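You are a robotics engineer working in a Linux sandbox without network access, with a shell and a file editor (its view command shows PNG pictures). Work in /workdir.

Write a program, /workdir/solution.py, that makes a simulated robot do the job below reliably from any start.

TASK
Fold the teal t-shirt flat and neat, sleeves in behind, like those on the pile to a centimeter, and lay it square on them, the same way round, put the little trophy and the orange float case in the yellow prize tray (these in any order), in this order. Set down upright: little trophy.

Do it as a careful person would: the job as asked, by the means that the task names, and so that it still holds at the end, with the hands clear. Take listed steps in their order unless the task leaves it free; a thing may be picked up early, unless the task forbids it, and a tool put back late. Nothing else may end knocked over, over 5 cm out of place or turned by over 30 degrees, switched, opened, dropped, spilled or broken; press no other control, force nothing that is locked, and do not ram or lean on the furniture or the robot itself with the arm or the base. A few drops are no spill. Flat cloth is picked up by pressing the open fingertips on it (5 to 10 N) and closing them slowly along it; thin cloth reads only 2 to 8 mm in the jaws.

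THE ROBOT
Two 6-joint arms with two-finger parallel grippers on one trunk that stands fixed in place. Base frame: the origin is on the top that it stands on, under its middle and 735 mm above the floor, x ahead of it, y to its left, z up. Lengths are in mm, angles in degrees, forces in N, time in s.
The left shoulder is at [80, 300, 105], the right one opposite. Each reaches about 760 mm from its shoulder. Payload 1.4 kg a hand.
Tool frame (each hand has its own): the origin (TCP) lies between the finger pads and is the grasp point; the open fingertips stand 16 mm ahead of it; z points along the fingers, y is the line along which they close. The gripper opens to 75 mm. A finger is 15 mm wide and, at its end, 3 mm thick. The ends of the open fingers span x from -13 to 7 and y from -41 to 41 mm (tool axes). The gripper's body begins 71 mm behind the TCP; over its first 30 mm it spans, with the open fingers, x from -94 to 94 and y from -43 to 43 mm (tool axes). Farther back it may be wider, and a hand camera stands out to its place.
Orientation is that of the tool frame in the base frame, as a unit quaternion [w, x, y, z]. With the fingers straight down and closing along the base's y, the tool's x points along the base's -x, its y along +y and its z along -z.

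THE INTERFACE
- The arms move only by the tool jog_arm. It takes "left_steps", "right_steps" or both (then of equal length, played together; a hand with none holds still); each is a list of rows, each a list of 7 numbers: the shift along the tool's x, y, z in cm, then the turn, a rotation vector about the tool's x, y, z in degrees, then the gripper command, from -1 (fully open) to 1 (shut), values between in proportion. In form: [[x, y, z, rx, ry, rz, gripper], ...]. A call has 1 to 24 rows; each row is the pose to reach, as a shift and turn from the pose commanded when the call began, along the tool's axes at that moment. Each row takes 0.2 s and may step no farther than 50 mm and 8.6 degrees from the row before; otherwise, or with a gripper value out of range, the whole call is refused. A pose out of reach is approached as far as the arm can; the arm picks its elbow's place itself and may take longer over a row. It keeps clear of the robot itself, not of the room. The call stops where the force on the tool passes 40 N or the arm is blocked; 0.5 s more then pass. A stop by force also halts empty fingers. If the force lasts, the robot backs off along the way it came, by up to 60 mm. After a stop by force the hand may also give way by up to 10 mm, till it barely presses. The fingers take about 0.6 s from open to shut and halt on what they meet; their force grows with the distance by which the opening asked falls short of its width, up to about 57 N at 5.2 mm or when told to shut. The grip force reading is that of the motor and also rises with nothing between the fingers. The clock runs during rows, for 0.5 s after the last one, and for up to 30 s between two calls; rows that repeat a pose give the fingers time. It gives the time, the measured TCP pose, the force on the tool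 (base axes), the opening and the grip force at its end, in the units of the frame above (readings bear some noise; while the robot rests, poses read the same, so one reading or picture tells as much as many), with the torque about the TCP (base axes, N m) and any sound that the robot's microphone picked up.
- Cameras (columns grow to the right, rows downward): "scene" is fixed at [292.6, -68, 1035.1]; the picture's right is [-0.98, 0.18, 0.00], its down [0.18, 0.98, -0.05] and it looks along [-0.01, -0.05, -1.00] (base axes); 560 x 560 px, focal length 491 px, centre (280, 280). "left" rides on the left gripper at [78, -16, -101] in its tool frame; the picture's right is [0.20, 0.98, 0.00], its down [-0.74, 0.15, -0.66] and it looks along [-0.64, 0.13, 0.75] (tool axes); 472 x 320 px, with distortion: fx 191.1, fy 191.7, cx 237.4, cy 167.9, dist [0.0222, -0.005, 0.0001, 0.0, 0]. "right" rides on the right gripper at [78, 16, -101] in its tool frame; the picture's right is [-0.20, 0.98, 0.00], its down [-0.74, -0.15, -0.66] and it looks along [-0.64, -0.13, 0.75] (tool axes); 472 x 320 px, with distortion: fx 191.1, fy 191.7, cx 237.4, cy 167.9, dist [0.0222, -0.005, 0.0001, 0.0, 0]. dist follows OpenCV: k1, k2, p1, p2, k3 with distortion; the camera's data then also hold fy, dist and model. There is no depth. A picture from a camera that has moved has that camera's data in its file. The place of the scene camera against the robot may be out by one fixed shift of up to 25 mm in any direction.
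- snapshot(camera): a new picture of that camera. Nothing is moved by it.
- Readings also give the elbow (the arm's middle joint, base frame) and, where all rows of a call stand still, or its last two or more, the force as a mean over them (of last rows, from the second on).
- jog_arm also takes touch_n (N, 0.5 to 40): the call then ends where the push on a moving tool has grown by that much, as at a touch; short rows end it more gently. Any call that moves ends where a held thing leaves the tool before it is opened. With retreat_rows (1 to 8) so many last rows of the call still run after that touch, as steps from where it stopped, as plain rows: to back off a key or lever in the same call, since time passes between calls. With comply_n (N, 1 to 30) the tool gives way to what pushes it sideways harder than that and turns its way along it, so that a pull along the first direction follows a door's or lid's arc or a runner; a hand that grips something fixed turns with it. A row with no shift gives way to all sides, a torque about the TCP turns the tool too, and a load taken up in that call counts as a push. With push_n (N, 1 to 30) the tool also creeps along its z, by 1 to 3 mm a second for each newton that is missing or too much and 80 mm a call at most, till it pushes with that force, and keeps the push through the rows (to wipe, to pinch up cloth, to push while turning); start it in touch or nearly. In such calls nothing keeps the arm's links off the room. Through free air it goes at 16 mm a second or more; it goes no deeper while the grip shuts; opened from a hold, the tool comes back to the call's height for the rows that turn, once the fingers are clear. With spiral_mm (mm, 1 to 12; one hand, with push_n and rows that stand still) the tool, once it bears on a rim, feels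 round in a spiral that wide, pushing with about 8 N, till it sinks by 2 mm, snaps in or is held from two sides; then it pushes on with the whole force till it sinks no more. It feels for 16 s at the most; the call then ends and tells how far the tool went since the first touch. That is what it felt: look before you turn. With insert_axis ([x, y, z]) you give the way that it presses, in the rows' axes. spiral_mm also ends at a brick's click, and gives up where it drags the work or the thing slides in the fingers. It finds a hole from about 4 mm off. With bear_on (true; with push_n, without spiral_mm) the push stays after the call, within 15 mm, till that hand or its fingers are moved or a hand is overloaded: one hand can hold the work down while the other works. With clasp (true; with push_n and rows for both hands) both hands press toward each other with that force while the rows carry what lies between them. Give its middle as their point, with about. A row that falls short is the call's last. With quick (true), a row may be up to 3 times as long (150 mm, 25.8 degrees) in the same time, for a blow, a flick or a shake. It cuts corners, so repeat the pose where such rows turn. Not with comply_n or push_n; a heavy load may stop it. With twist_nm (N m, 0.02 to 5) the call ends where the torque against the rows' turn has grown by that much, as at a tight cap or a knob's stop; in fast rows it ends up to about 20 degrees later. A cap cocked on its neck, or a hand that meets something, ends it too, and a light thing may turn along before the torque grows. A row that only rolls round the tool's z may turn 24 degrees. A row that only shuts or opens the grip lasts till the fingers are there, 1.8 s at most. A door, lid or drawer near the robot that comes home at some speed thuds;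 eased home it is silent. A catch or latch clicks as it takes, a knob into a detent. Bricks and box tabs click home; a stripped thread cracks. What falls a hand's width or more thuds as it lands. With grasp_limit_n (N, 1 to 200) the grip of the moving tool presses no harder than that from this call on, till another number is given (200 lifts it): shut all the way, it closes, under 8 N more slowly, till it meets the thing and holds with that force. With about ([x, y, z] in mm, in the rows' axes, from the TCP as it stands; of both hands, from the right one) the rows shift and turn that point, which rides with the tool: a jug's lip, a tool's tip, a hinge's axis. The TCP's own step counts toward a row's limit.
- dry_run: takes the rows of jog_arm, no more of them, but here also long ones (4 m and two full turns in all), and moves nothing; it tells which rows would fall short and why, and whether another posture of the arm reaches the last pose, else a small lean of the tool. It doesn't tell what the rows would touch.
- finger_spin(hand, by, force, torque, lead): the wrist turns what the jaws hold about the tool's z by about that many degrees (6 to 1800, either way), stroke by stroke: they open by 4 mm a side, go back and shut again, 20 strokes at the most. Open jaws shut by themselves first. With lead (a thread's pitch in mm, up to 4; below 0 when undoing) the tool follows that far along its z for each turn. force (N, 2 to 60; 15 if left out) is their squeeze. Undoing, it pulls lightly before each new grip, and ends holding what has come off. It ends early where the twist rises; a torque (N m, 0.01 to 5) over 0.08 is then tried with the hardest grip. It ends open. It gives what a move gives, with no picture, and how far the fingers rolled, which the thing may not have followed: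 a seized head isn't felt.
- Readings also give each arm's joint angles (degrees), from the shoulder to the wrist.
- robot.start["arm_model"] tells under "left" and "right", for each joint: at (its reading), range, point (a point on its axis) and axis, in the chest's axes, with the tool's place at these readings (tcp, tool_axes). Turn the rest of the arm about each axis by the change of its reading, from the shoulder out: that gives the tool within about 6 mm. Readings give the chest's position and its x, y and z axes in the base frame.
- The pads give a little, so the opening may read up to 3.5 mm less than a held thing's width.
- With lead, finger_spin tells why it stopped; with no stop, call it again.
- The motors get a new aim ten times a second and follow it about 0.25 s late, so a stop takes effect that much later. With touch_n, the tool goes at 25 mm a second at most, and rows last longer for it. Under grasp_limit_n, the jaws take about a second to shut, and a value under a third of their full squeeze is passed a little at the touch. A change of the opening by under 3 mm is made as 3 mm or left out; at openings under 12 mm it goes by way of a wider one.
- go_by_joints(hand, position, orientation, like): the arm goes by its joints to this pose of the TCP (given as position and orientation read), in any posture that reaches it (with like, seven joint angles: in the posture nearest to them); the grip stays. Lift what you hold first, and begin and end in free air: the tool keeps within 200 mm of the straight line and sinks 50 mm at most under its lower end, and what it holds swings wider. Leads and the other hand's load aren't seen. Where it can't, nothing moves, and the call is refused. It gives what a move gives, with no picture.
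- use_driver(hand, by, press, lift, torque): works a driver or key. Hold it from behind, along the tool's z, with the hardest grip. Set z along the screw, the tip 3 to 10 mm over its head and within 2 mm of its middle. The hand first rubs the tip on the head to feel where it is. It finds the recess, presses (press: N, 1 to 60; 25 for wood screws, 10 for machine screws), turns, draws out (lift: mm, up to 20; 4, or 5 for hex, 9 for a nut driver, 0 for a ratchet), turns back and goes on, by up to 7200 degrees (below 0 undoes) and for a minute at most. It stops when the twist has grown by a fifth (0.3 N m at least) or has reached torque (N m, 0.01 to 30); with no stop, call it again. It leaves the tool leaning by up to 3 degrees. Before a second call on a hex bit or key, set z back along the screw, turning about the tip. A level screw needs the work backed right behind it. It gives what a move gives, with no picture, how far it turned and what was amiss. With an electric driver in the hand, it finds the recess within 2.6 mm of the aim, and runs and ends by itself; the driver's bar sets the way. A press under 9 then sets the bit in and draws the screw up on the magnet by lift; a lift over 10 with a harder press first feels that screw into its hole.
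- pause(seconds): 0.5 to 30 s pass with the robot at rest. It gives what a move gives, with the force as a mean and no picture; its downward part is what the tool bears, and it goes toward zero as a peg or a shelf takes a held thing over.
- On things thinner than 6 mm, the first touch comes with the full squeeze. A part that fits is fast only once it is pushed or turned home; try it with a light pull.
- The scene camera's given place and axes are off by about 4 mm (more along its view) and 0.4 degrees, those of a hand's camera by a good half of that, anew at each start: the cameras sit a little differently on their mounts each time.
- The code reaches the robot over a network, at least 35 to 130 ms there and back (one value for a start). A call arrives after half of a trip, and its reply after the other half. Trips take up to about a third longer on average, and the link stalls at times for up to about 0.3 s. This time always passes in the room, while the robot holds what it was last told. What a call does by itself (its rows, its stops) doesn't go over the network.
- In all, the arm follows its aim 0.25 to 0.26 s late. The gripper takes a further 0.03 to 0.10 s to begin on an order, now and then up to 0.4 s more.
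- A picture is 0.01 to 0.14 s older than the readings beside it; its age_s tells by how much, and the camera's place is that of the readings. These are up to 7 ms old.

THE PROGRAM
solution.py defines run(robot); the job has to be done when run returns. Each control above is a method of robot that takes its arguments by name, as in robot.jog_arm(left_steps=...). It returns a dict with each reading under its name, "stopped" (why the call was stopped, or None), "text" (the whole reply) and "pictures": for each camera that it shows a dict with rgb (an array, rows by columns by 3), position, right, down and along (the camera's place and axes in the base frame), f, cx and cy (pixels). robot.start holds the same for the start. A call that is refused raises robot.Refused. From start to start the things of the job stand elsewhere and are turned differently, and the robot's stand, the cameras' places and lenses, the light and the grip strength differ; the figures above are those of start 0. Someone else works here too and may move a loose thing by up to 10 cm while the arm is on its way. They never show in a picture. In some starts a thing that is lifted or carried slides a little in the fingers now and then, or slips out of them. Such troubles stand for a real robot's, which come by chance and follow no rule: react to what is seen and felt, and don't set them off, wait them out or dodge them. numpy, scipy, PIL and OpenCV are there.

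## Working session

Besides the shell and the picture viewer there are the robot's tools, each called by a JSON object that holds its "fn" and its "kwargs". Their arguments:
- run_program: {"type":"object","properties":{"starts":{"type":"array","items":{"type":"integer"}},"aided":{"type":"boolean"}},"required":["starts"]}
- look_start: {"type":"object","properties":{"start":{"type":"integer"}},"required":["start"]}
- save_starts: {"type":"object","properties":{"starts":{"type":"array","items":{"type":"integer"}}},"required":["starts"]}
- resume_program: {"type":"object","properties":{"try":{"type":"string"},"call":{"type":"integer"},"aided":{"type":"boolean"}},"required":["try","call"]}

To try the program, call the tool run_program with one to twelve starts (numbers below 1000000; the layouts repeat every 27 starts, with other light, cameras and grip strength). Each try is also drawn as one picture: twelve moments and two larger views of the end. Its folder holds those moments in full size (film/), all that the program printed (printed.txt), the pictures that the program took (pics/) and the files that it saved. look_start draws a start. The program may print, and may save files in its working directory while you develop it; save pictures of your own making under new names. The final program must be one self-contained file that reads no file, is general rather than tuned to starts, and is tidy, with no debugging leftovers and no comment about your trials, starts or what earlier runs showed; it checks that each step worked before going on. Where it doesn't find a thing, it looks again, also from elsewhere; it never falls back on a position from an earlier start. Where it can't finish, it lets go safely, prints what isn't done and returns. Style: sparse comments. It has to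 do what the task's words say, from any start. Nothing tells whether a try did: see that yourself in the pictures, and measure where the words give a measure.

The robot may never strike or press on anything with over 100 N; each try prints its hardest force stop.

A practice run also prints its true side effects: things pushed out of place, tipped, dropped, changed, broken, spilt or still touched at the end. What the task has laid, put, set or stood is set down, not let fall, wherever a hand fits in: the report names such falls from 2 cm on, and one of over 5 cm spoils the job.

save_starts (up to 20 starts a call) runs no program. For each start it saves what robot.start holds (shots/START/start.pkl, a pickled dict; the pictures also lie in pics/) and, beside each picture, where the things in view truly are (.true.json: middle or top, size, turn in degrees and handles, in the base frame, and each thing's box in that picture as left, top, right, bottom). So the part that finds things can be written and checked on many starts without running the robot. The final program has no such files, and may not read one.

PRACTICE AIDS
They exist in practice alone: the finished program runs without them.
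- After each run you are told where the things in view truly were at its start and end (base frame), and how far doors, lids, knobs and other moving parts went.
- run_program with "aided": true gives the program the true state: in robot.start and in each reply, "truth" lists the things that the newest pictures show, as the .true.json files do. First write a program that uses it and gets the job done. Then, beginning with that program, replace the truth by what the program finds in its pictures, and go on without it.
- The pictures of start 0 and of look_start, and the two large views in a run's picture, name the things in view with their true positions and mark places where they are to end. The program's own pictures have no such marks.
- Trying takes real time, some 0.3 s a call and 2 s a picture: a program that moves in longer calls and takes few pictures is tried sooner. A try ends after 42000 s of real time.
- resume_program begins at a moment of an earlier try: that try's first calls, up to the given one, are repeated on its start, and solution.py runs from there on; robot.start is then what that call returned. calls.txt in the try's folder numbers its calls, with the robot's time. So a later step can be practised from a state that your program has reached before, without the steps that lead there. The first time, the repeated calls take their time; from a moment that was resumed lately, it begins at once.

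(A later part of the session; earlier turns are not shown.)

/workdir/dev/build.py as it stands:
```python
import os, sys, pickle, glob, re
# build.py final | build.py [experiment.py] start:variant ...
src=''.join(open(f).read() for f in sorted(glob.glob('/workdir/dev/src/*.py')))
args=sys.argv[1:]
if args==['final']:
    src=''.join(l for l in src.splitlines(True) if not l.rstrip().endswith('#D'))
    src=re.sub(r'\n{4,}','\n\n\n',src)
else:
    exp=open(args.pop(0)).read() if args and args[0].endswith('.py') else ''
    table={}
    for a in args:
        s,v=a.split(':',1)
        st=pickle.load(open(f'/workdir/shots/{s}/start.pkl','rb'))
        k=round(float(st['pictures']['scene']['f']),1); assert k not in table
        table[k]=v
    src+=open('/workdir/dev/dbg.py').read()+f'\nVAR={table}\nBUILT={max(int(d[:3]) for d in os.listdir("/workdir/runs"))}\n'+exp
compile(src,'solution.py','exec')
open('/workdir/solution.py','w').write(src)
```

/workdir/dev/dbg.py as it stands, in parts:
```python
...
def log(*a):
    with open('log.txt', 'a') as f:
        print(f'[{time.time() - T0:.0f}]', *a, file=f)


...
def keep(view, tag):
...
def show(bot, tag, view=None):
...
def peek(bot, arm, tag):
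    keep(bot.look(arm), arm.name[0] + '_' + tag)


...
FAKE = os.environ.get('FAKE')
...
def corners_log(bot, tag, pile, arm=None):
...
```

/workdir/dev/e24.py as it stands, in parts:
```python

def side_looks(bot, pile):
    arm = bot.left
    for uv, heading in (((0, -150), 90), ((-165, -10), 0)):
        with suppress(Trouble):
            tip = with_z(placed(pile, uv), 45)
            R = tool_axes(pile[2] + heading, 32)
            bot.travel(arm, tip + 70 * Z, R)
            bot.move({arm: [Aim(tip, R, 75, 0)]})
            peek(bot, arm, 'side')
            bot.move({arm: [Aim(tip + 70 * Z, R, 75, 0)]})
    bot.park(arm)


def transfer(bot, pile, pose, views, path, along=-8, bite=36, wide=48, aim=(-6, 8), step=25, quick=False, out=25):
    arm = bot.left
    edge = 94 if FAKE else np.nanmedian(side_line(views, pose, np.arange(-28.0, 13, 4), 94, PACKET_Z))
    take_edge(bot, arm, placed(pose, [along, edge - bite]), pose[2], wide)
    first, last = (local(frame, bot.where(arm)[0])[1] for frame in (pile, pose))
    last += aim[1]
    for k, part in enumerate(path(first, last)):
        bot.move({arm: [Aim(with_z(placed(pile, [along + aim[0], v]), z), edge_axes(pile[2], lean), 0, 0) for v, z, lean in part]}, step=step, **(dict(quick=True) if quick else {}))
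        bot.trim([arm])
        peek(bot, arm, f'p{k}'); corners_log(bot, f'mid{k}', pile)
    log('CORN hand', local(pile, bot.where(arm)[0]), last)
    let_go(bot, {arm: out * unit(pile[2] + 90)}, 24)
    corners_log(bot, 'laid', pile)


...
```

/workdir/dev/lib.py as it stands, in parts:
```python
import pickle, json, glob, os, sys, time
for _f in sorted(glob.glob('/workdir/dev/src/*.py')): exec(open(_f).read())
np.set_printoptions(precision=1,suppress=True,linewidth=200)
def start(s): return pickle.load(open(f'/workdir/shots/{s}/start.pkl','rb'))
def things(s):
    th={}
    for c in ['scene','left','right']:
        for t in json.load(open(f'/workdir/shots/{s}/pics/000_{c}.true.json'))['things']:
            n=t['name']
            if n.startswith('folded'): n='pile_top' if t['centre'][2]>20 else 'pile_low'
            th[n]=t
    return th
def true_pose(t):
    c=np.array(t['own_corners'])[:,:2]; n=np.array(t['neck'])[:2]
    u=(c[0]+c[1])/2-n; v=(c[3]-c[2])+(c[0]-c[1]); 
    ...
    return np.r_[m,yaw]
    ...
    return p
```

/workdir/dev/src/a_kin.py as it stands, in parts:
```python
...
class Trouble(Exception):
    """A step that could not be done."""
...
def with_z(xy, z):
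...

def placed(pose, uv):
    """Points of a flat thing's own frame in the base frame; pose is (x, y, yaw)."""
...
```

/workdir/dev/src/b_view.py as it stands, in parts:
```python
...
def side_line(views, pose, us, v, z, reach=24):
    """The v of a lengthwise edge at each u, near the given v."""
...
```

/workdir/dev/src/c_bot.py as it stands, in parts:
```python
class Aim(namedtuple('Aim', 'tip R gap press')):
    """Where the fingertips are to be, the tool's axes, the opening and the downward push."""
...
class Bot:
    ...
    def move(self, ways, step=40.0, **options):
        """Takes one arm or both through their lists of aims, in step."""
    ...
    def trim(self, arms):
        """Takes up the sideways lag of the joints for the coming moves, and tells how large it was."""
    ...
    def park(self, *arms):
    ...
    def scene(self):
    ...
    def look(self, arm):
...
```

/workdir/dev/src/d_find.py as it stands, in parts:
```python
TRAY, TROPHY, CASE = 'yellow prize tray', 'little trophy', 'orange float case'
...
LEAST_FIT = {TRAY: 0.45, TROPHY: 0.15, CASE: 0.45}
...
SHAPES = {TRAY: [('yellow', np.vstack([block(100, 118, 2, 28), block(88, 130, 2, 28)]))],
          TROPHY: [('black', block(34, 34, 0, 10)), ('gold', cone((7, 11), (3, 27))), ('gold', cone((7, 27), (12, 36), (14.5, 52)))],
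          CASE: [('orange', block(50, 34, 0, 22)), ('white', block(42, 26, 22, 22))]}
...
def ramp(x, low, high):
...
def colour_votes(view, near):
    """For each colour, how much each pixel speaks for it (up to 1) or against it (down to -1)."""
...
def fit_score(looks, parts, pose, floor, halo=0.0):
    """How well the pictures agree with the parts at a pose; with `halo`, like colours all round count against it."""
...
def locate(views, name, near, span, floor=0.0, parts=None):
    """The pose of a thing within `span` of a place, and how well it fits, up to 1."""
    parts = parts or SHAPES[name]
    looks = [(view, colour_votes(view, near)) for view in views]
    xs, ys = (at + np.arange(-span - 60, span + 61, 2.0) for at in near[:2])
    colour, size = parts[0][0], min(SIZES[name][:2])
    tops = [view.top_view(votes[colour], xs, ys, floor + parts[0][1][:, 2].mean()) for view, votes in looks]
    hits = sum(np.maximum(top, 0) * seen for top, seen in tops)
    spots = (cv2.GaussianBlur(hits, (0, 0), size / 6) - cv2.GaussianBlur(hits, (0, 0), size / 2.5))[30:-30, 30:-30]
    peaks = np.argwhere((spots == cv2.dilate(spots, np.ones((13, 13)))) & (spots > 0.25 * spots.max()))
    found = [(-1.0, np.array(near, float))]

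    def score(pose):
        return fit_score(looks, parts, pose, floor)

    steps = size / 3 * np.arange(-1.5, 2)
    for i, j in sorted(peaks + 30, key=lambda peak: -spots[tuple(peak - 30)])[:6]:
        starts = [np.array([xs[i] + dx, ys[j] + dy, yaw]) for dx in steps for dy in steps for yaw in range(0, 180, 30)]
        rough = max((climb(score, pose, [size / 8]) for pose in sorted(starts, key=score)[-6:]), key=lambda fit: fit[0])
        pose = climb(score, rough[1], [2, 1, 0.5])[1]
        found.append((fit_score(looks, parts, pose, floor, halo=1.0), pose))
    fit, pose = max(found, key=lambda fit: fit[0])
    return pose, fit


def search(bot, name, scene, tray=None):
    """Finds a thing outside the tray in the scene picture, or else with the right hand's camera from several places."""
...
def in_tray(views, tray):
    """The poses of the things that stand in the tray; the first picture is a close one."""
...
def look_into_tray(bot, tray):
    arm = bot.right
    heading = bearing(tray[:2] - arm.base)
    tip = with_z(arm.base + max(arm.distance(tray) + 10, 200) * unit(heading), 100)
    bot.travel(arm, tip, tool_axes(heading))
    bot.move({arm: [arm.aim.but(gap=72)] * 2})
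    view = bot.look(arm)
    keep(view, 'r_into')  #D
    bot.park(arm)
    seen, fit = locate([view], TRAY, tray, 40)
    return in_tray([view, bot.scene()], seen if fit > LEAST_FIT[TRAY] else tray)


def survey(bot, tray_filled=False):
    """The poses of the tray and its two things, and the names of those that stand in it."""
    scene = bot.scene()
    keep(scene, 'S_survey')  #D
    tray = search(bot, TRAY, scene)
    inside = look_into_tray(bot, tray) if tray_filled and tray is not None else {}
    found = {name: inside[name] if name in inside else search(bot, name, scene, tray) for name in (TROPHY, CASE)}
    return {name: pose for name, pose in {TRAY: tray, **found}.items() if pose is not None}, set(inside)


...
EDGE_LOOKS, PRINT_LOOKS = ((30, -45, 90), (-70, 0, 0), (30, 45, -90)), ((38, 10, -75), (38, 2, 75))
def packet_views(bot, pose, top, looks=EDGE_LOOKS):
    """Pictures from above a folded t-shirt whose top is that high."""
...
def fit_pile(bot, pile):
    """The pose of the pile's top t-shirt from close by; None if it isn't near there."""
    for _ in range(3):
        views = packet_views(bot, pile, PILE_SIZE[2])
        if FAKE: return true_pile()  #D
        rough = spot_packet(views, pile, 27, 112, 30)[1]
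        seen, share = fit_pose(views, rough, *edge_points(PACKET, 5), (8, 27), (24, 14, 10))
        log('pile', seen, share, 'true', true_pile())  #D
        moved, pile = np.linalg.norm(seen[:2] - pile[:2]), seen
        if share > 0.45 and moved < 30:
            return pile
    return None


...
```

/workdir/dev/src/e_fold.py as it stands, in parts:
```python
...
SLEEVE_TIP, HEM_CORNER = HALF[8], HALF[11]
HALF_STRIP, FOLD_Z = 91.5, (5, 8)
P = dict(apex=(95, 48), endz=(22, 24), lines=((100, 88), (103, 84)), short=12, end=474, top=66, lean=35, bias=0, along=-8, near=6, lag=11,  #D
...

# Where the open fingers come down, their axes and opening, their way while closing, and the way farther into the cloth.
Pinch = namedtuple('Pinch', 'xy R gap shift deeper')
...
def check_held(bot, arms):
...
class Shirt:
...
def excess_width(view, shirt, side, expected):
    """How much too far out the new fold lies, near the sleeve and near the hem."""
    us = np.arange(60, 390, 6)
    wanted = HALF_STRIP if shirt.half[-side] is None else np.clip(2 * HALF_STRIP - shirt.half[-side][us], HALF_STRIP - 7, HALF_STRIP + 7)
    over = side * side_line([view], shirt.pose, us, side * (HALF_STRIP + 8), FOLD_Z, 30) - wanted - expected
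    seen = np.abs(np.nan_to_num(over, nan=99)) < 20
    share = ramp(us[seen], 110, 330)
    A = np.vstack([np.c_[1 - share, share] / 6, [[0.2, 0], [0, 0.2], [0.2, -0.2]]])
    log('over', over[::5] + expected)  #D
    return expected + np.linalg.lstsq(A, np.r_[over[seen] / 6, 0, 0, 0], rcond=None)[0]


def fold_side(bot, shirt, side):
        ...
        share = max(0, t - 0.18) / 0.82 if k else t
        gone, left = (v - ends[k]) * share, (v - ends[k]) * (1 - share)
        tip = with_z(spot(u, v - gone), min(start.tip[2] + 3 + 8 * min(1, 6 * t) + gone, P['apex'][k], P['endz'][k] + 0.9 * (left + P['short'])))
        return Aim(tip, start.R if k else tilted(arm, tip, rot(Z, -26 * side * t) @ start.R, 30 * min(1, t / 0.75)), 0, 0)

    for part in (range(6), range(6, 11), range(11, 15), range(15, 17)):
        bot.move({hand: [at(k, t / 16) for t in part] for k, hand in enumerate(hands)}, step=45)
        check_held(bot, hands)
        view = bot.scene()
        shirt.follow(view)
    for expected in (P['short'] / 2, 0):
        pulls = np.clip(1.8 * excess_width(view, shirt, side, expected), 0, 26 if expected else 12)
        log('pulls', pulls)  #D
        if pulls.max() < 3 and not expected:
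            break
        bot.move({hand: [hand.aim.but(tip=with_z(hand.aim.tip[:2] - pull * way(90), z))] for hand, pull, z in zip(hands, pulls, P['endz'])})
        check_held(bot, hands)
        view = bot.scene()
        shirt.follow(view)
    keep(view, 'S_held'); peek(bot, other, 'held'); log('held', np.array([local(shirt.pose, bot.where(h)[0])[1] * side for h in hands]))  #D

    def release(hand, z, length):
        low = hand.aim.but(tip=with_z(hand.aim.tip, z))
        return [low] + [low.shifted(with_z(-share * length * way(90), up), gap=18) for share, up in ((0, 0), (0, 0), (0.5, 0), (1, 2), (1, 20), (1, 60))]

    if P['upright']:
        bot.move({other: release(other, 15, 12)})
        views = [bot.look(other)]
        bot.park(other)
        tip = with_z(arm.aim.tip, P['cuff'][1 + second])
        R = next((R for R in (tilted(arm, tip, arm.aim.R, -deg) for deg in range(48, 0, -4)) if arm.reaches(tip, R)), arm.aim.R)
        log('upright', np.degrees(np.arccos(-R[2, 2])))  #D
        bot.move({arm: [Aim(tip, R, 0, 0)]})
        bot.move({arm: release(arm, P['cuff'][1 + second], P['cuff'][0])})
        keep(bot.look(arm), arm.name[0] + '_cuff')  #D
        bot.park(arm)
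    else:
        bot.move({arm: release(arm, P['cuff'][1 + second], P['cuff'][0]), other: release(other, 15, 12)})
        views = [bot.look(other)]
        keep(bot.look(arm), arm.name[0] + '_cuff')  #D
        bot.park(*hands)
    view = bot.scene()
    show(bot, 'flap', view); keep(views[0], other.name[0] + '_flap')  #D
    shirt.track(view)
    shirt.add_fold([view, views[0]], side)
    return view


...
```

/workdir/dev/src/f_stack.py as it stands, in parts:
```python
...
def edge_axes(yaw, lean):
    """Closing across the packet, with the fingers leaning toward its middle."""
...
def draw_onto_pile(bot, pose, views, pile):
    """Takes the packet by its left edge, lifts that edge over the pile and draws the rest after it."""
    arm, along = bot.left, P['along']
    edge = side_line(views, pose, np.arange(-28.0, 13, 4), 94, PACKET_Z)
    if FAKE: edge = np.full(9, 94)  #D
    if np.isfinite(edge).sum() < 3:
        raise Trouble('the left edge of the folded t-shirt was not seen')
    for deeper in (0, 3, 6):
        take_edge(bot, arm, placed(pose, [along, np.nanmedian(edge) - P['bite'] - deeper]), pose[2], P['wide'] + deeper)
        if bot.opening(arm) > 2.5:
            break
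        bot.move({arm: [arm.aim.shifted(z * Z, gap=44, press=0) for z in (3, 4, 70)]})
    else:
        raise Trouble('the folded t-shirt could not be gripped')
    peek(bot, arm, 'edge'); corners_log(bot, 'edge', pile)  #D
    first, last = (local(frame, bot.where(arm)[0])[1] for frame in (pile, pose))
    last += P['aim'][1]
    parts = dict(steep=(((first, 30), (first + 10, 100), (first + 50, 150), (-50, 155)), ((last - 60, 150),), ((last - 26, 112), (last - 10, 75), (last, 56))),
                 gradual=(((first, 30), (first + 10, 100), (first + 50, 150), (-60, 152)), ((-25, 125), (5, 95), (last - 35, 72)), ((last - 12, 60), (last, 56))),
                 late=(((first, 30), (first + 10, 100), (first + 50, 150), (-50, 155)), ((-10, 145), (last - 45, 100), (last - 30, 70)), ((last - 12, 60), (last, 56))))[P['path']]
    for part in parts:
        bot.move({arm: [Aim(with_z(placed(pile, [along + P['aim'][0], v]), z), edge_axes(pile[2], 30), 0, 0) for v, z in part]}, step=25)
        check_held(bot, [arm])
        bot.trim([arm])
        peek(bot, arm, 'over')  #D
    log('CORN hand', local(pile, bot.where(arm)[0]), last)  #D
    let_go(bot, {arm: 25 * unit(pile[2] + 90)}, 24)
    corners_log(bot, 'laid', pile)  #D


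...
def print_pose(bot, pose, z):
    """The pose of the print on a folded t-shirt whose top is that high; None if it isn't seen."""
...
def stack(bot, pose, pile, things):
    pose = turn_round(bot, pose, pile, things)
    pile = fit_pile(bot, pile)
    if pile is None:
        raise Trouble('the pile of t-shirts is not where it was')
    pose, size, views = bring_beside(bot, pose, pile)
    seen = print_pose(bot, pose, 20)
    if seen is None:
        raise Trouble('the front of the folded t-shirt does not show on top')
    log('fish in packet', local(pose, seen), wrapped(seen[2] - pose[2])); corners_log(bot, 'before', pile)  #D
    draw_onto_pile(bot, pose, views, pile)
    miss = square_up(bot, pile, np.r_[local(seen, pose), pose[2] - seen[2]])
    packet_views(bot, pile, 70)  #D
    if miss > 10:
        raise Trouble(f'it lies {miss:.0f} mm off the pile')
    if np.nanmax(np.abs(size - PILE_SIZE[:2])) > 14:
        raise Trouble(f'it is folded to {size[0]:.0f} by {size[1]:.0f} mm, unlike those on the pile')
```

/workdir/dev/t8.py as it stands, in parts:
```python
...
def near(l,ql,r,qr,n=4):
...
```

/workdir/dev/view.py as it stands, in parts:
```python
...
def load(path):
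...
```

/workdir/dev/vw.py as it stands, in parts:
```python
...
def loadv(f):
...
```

View /workdir/dev/o.png

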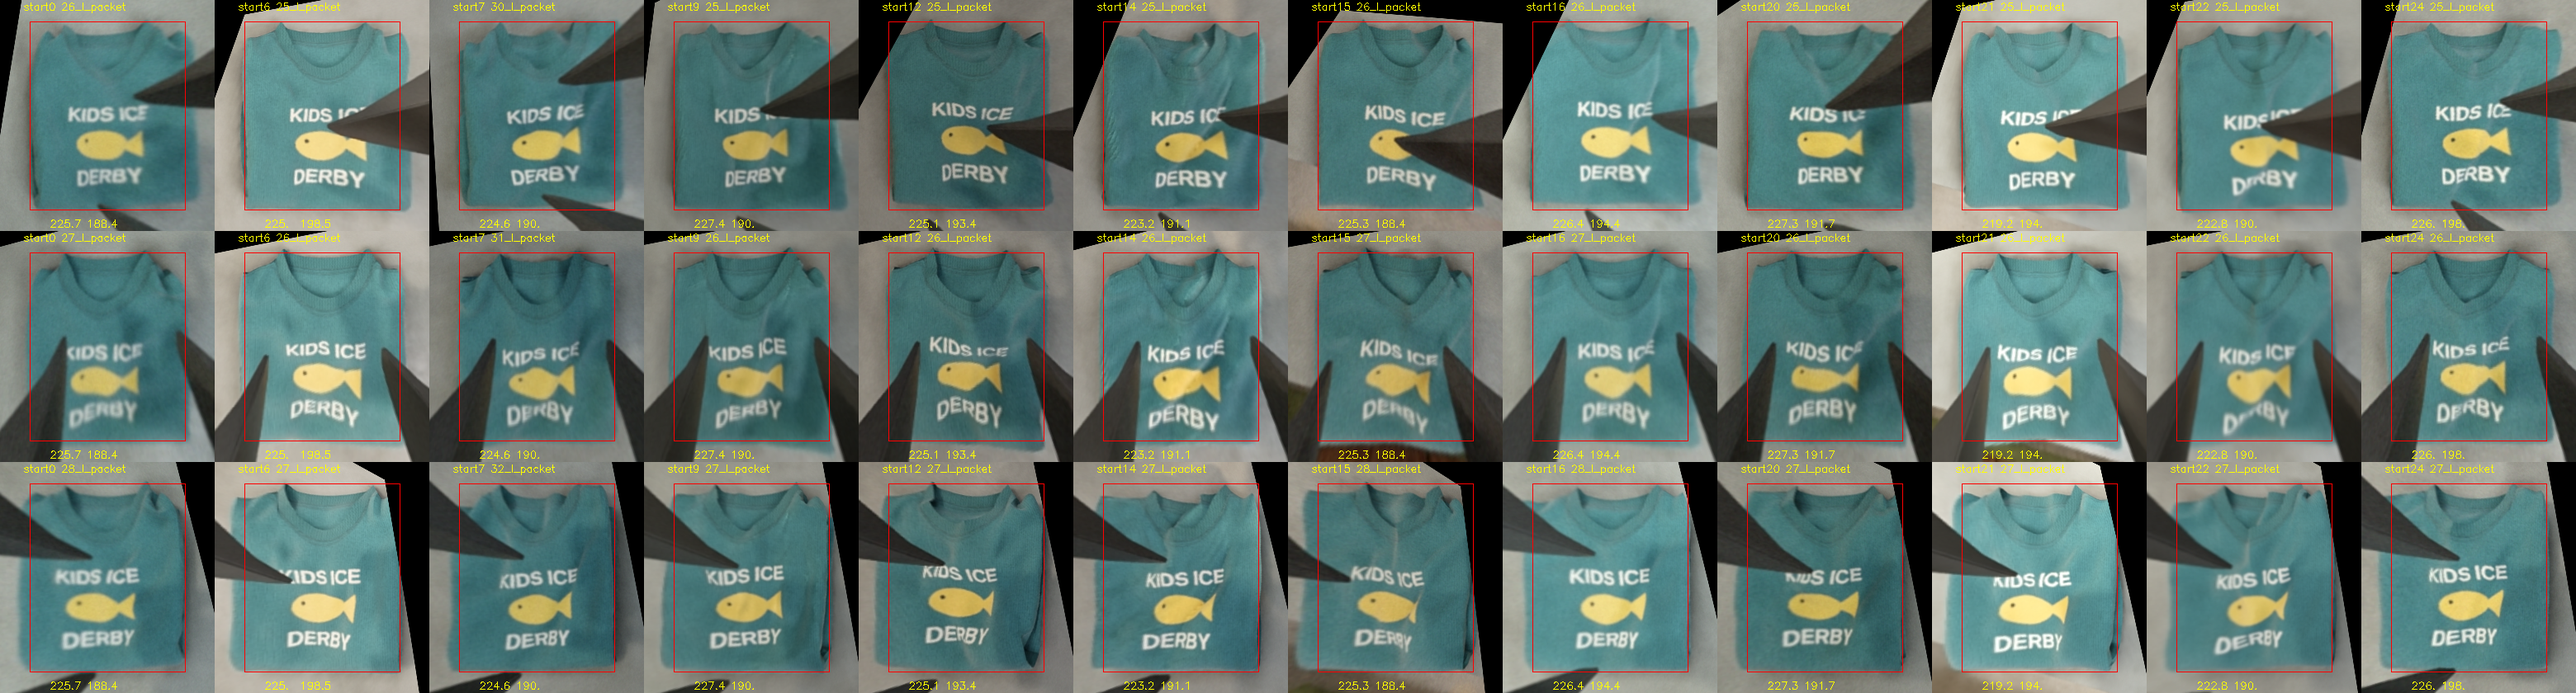

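```bash
cd /workdir; cat > /tmp/ed.py <<'E'
import re
def sub(f,a,b,n=1):
    p='/workdir/dev/src/'+f; s=open(p).read(); assert s.count(a)>=1,(f,a); open(p,'w').write(s.replace(a,b) if n==0 else s.replace(a,b,n))
def between(f,a,b,new):
    p='/workdir/dev/src/'+f; s=open(p).read(); i=s.index(a); j=s.index(b,i) if b else len(s); open(p,'w').write(s[:i]+new+s[j:])
E
cp -r dev/src dev/src_045; cat > /tmp/e1.py <<'E'
exec(open('/tmp/ed.py').read())
between('e_fold.py','HALF_STRIP, FOLD_Z','# Where the open','''HALF_STRIP, FOLD_Z = 88.5, (5, 8)
P = dict(apex=(95, 48), endz=(22, 24), lines=((97, 87), (100, 83)), short=12, end=474, top=66, lean=35, bias=0, along=-8, near=6, lag=11,  #D
         cuff=(36, 17, 22), bite=36, wide=48, back=-15, high=122, aim=(-4, 6))  #D

''')
sub('e_fold.py',"""    over = side * side_line([view], shirt.pose, us, side * (HALF_STRIP + 8), FOLD_Z, 30) - wanted - expected
""","""    over = side * side_line([view], shirt.pose, us, side * (HALF_STRIP + 8), FOLD_Z, 30) - wanted - 3 * ramp(us, 200, 380) - expected
""")
between('e_fold.py',"    if P['upright']:","    view = bot.scene()\n    show(bot, 'flap'","""    bot.move({arm: release(arm, P['cuff'][1 + second], P['cuff'][0]), other: release(other, 15, 12)})
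    views = [bot.look(other)]
    bot.park(*hands)
""")
between('f_stack.py',"    parts = dict(steep","    log('CORN hand'","""    back, high = P['back'], P['high']
    for part in (((first, 25, 15), (first + 15, 75, 0), (-130, high - 10, back), (-30, high, back)),
                 ((last - 45, high - 7, back + 5), (last - 15, 72, 5)), ((last, 56, 25),)):
        bot.move({arm: [Aim(with_z(placed(pile, [along + P['aim'][0], v]), z), edge_axes(pile[2], lean), 0, 0) for v, z, lean in part]}, step=25)
        check_held(bot, [arm])
        bot.trim([arm])
        peek(bot, arm, 'over')  #D
""")
between('f_stack.py',"    seen = print_pose(bot, pose, 20)","    if np.nanmax","""    log('CORN size', size); corners_log(bot, 'before', pile)  #D
    draw_onto_pile(bot, pose, views, pile)
    packet_views(bot, pile, 70, EDGE_LOOKS + ((-10, 0, 90), (-10, 0, -90))); side_looks(bot, pile)  #D
""")
E
python3 /tmp/e1.py; python3 - <<'E'
s=open('/workdir/dev/e24.py').read()
i=s.index('def side_looks'); j=s.index('def transfer')
open('/workdir/dev/dbg.py','a').write('\n\n'+s[i:j])
E
cat > /tmp/gold.py <<'E'
import sys; sys.argv=sys.argv[:1]
exec(open('/workdir/dev/vw.py').read())
for f in sorted(glob.glob('runs/04[35]_*/v/0*S_survey.png')+glob.glob('runs/045_start6/v/65_S_survey.png')+glob.glob('runs/045_*/v/*r_close_trophy.png')):
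    v=loadv(f); d=pickle.load(open(f[:-4]+'.pkl','rb')); v.free=d['free'].astype(np.float32)
    t=[t for t in d['all'].values() if t['name']==TROPHY]
    if not t: continue
    t=t[0]; near=np.r_[t['centre'][:2],0]
    if '65_S' in f: near=np.array([204,-570,0.])
    pose,fit=locate([v],TROPHY,near,40)
    looks=[(v,colour_votes(v,near))]
    print(f[5:].ljust(45),np.round(pose[:2]-near[:2]),round(fit,2),'black %.2f gold %.2f'%(fit_score(looks,SHAPES[TROPHY][:1]+[('any',p) for _,p in SHAPES[TROPHY][1:]],pose,0,1e-6),fit_score(looks,SHAPES[TROPHY][2:],pose,0,1e-6)),t['tilt'])
E
python3 /tmp/gold.py
```

```text
043_start1/v/06_S_survey.png                  [0. 1.] 0.38 black 0.34 gold 0.42 0
043_start10/v/06_S_survey.png                 [2. 0.] 0.39 black 0.34 gold 0.45 0
043_start11/v/06_S_survey.png                 [1. 1.] 0.51 black 0.60 gold 0.47 0
043_start13/v/06_S_survey.png                 [-0. -0.] 0.19 black -0.11 gold 0.48 0
043_start17/v/06_S_survey.png                 [1. 0.] 0.44 black 0.45 gold 0.43 0
043_start18/v/06_S_survey.png                 [4. 2.] 0.16 black -0.07 gold 0.38 0
043_start19/v/06_S_survey.png                 [ 1. -2.] 0.58 black 0.71 gold 0.47 0
043_start23/v/06_S_survey.png                 [ 0. -2.] 0.39 black 0.42 gold 0.38 0
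043_start23/v/07_S_survey.png                 [ 1. -1.] 0.4 black 0.44 gold 0.38 0
043_start3/v/06_S_survey.png                  [-1.  0.] 0.28 black 0.08 gold 0.47 0
043_start4/v/06_S_survey.png                  [10. -5.] 0.57 black 0.67 gold 0.46 0
043_start5/v/06_S_survey.png                  [3. 0.] 0.47 black 0.47 gold 0.48 0
043_start8/v/06_S_survey.png                  [1. 1.] 0.28 black 0.04 gold 0.48 0
045_start0/v/06_S_survey.png                  [2. 0.] 0.41 black 0.41 gold 0.41 0
045_start0/v/63_r_close_trophy.png            [-2. -2.] 0.31 black 0.22 gold 0.37 0
045_start0/v/64_r_close_trophy.png            [-1. -3.] 0.42 black 0.40 gold 0.45 0
045_start0/v/67_r_close_trophy.png            [-1. -2.] 0.59 black 0.73 gold 0.44 0
045_start0/v/68_r_close_trophy.png            [-2. -2.] 0.53 black 0.62 gold 0.45 0
045_start12/v/06_S_survey.png                 [2. 0.] 0.42 black 0.36 gold 0.50 0
045_start12/v/62_r_close_trophy.png           [-0. -2.] 0.55 black 0.77 gold 0.39 0
045_start12/v/63_r_close_trophy.png           [0. 1.] 0.33 black 0.25 gold 0.38 0
045_start14/v/06_S_survey.png                 [1. 1.] 0.06 black -0.08 gold 0.19 0
045_start14/v/50_r_close_trophy.png           [-2. -3.] 0.54 black 0.68 gold 0.44 0
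045_start14/v/51_r_close_trophy.png           [-2. -3.] 0.52 black 0.71 gold 0.39 0
045_start15/v/06_S_survey.png                 [ 0. -2.] 0.53 black 0.73 gold 0.34 0
045_start15/v/54_r_close_trophy.png           [-1. -1.] 0.56 black 0.72 gold 0.42 0
045_start15/v/55_r_close_trophy.png           [-1. -1.] 0.52 black 0.71 gold 0.36 0
045_start16/v/07_S_survey.png                 [1. 1.] 0.23 black -0.02 gold 0.47 0
045_start16/v/54_r_close_trophy.png           [-2. -2.] 0.53 black 0.65 gold 0.44 0
045_start16/v/55_r_close_trophy.png           [-1. -2.] 0.51 black 0.71 gold 0.38 0
045_start20/v/06_S_survey.png                 [ 0. -0.] 0.59 black 0.77 gold 0.41 0
045_start20/v/50_r_close_trophy.png           [-2. -0.] 0.56 black 0.72 gold 0.44 0
045_start20/v/51_r_close_trophy.png           [-1.  0.] 0.56 black 0.78 gold 0.40 0
045_start21/v/06_S_survey.png                 [-0. -0.] 0.53 black 0.60 gold 0.45 0
045_start21/v/65_r_close_trophy.png           [-3. -3.] 0.53 black 0.65 gold 0.44 0
045_start21/v/66_r_close_trophy.png           [-2. -2.] 0.53 black 0.71 gold 0.39 0
045_start22/v/06_S_survey.png                 [-0. -2.] 0.45 black 0.48 gold 0.44 0
045_start22/v/65_r_close_trophy.png           [-0. -3.] 0.51 black 0.60 gold 0.43 0
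045_start22/v/66_r_close_trophy.png           [-0. -1.] 0.49 black 0.64 gold 0.36 0
045_start24/v/06_S_survey.png                 [ 0. -1.] 0.36 black 0.25 gold 0.47 0
045_start24/v/53_r_close_trophy.png           [-2. -3.] 0.5 black 0.62 gold 0.40 0
045_start24/v/54_r_close_trophy.png           [-2. -2.] 0.48 black 0.66 gold 0.34 0
045_start6/v/06_S_survey.png                  [-0.  1.] 0.42 black 0.38 gold 0.47 0
045_start6/v/65_S_survey.png                  [-2. -2.] 0.61 black 0.99 gold -0.46 0
045_start6/v/67_r_close_trophy.png            [0. 0.] -1.0 black 0.00 gold 0.00 0
045_start6/v/70_r_close_trophy.png            [0. 0.] -1.0 black 0.00 gold 0.00 0
045_start6/v/73_r_close_trophy.png            [0. 0.] -1.0 black 0.00 gold 0.00 0
045_start6/v/76_r_close_trophy.png            [0. 0.] -1.0 black 0.00 gold 0.00 0
045_start6/v/79_r_close_trophy.png            [0. 0.] -1.0 black 0.00 gold 0.00 0
045_start6/v/82_r_close_trophy.png            [0. 0.] -1.0 black 0.00 gold 0.00 0
045_start7/v/06_S_survey.png                  [-0.  0.] 0.41 black 0.36 gold 0.45 0
045_start7/v/64_r_close_trophy.png            [-1. -3.] 0.57 black 0.76 gold 0.41 0
045_start7/v/65_r_close_trophy.png            [-1. -4.] 0.59 black 0.83 gold 0.40 0
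045_start9/v/06_S_survey.png                  [-0.  0.] 0.5 black 0.60 gold 0.40 0
045_start9/v/50_r_close_trophy.png            [-2. -0.] 0.53 black 0.65 gold 0.42 0
045_start9/v/51_r_close_trophy.png            [-2.  2.] 0.52 black 0.68 gold 0.40 0
```

```bash
cd /workdir; cat > /tmp/e2.py <<'E'
exec(open('/tmp/ed.py').read())
sub('d_find.py',"""        found.append((fit_score(looks, parts, pose, floor, halo=1.0), pose))
""","""        # Any dark patch looks like the trophy's base, so its cup has to show as well.
        if name != TROPHY or fit_score(looks, parts[-1:], pose, floor, halo=0.01) > 0.15:
            found.append((fit_score(looks, parts, pose, floor, halo=1.0), pose))
""")
sub('d_find.py',"""    return in_tray([view, bot.scene()], seen if fit > LEAST_FIT[TRAY] else tray)
""","""    log('into', seen, round(fit, 2))  #D
    if FAKE: fit = 1  #D
    return in_tray([view, bot.scene()], seen if fit > LEAST_FIT[TRAY] else tray) if fit > 0.25 else None
""")
sub('d_find.py',"""    scene = bot.scene()
    keep(scene, 'S_survey')  #D
    tray = search(bot, TRAY, scene)
    inside = look_into_tray(bot, tray) if tray_filled and tray is not None else {}
""","""    for _ in range(3):
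        scene = bot.scene()
        keep(scene, 'S_survey')  #D
        tray = search(bot, TRAY, scene)
        inside = look_into_tray(bot, tray) if tray_filled and tray is not None else {}
        if inside is not None:
            break
    else:
        raise Trouble('the inside of the tray was not seen')
""")
E
python3 /tmp/e2.py
python3 dev/build.py "0:dict(back=-25,high=128)" && timeout 550 python3 dev/fake.py 0 1 2>&1 | grep -E 'FAKE|calls|FAILED|Error|Not done|CORN'
```

```text
[10] CORN size [224 186]
[11] CORN hand [-12.   74.3] 74.29129598539714
[9] CORN size [224 186]
[9] CORN hand [-12.   75.4] 75.35192806329808
0 calls 181 t 266
FAKE near 46 (111, 'l4', 'fore') [ 175. -131.   92.] [491. -39.  87.]
1 calls 178 t 264
```

```bash
cd /workdir; B="dict(back=-25,high=128)"; python3 dev/build.py "2:$B" "4:$B" "11:$B" "17:$B" "19:$B" "26:$B"
```

```text
(no output)
```

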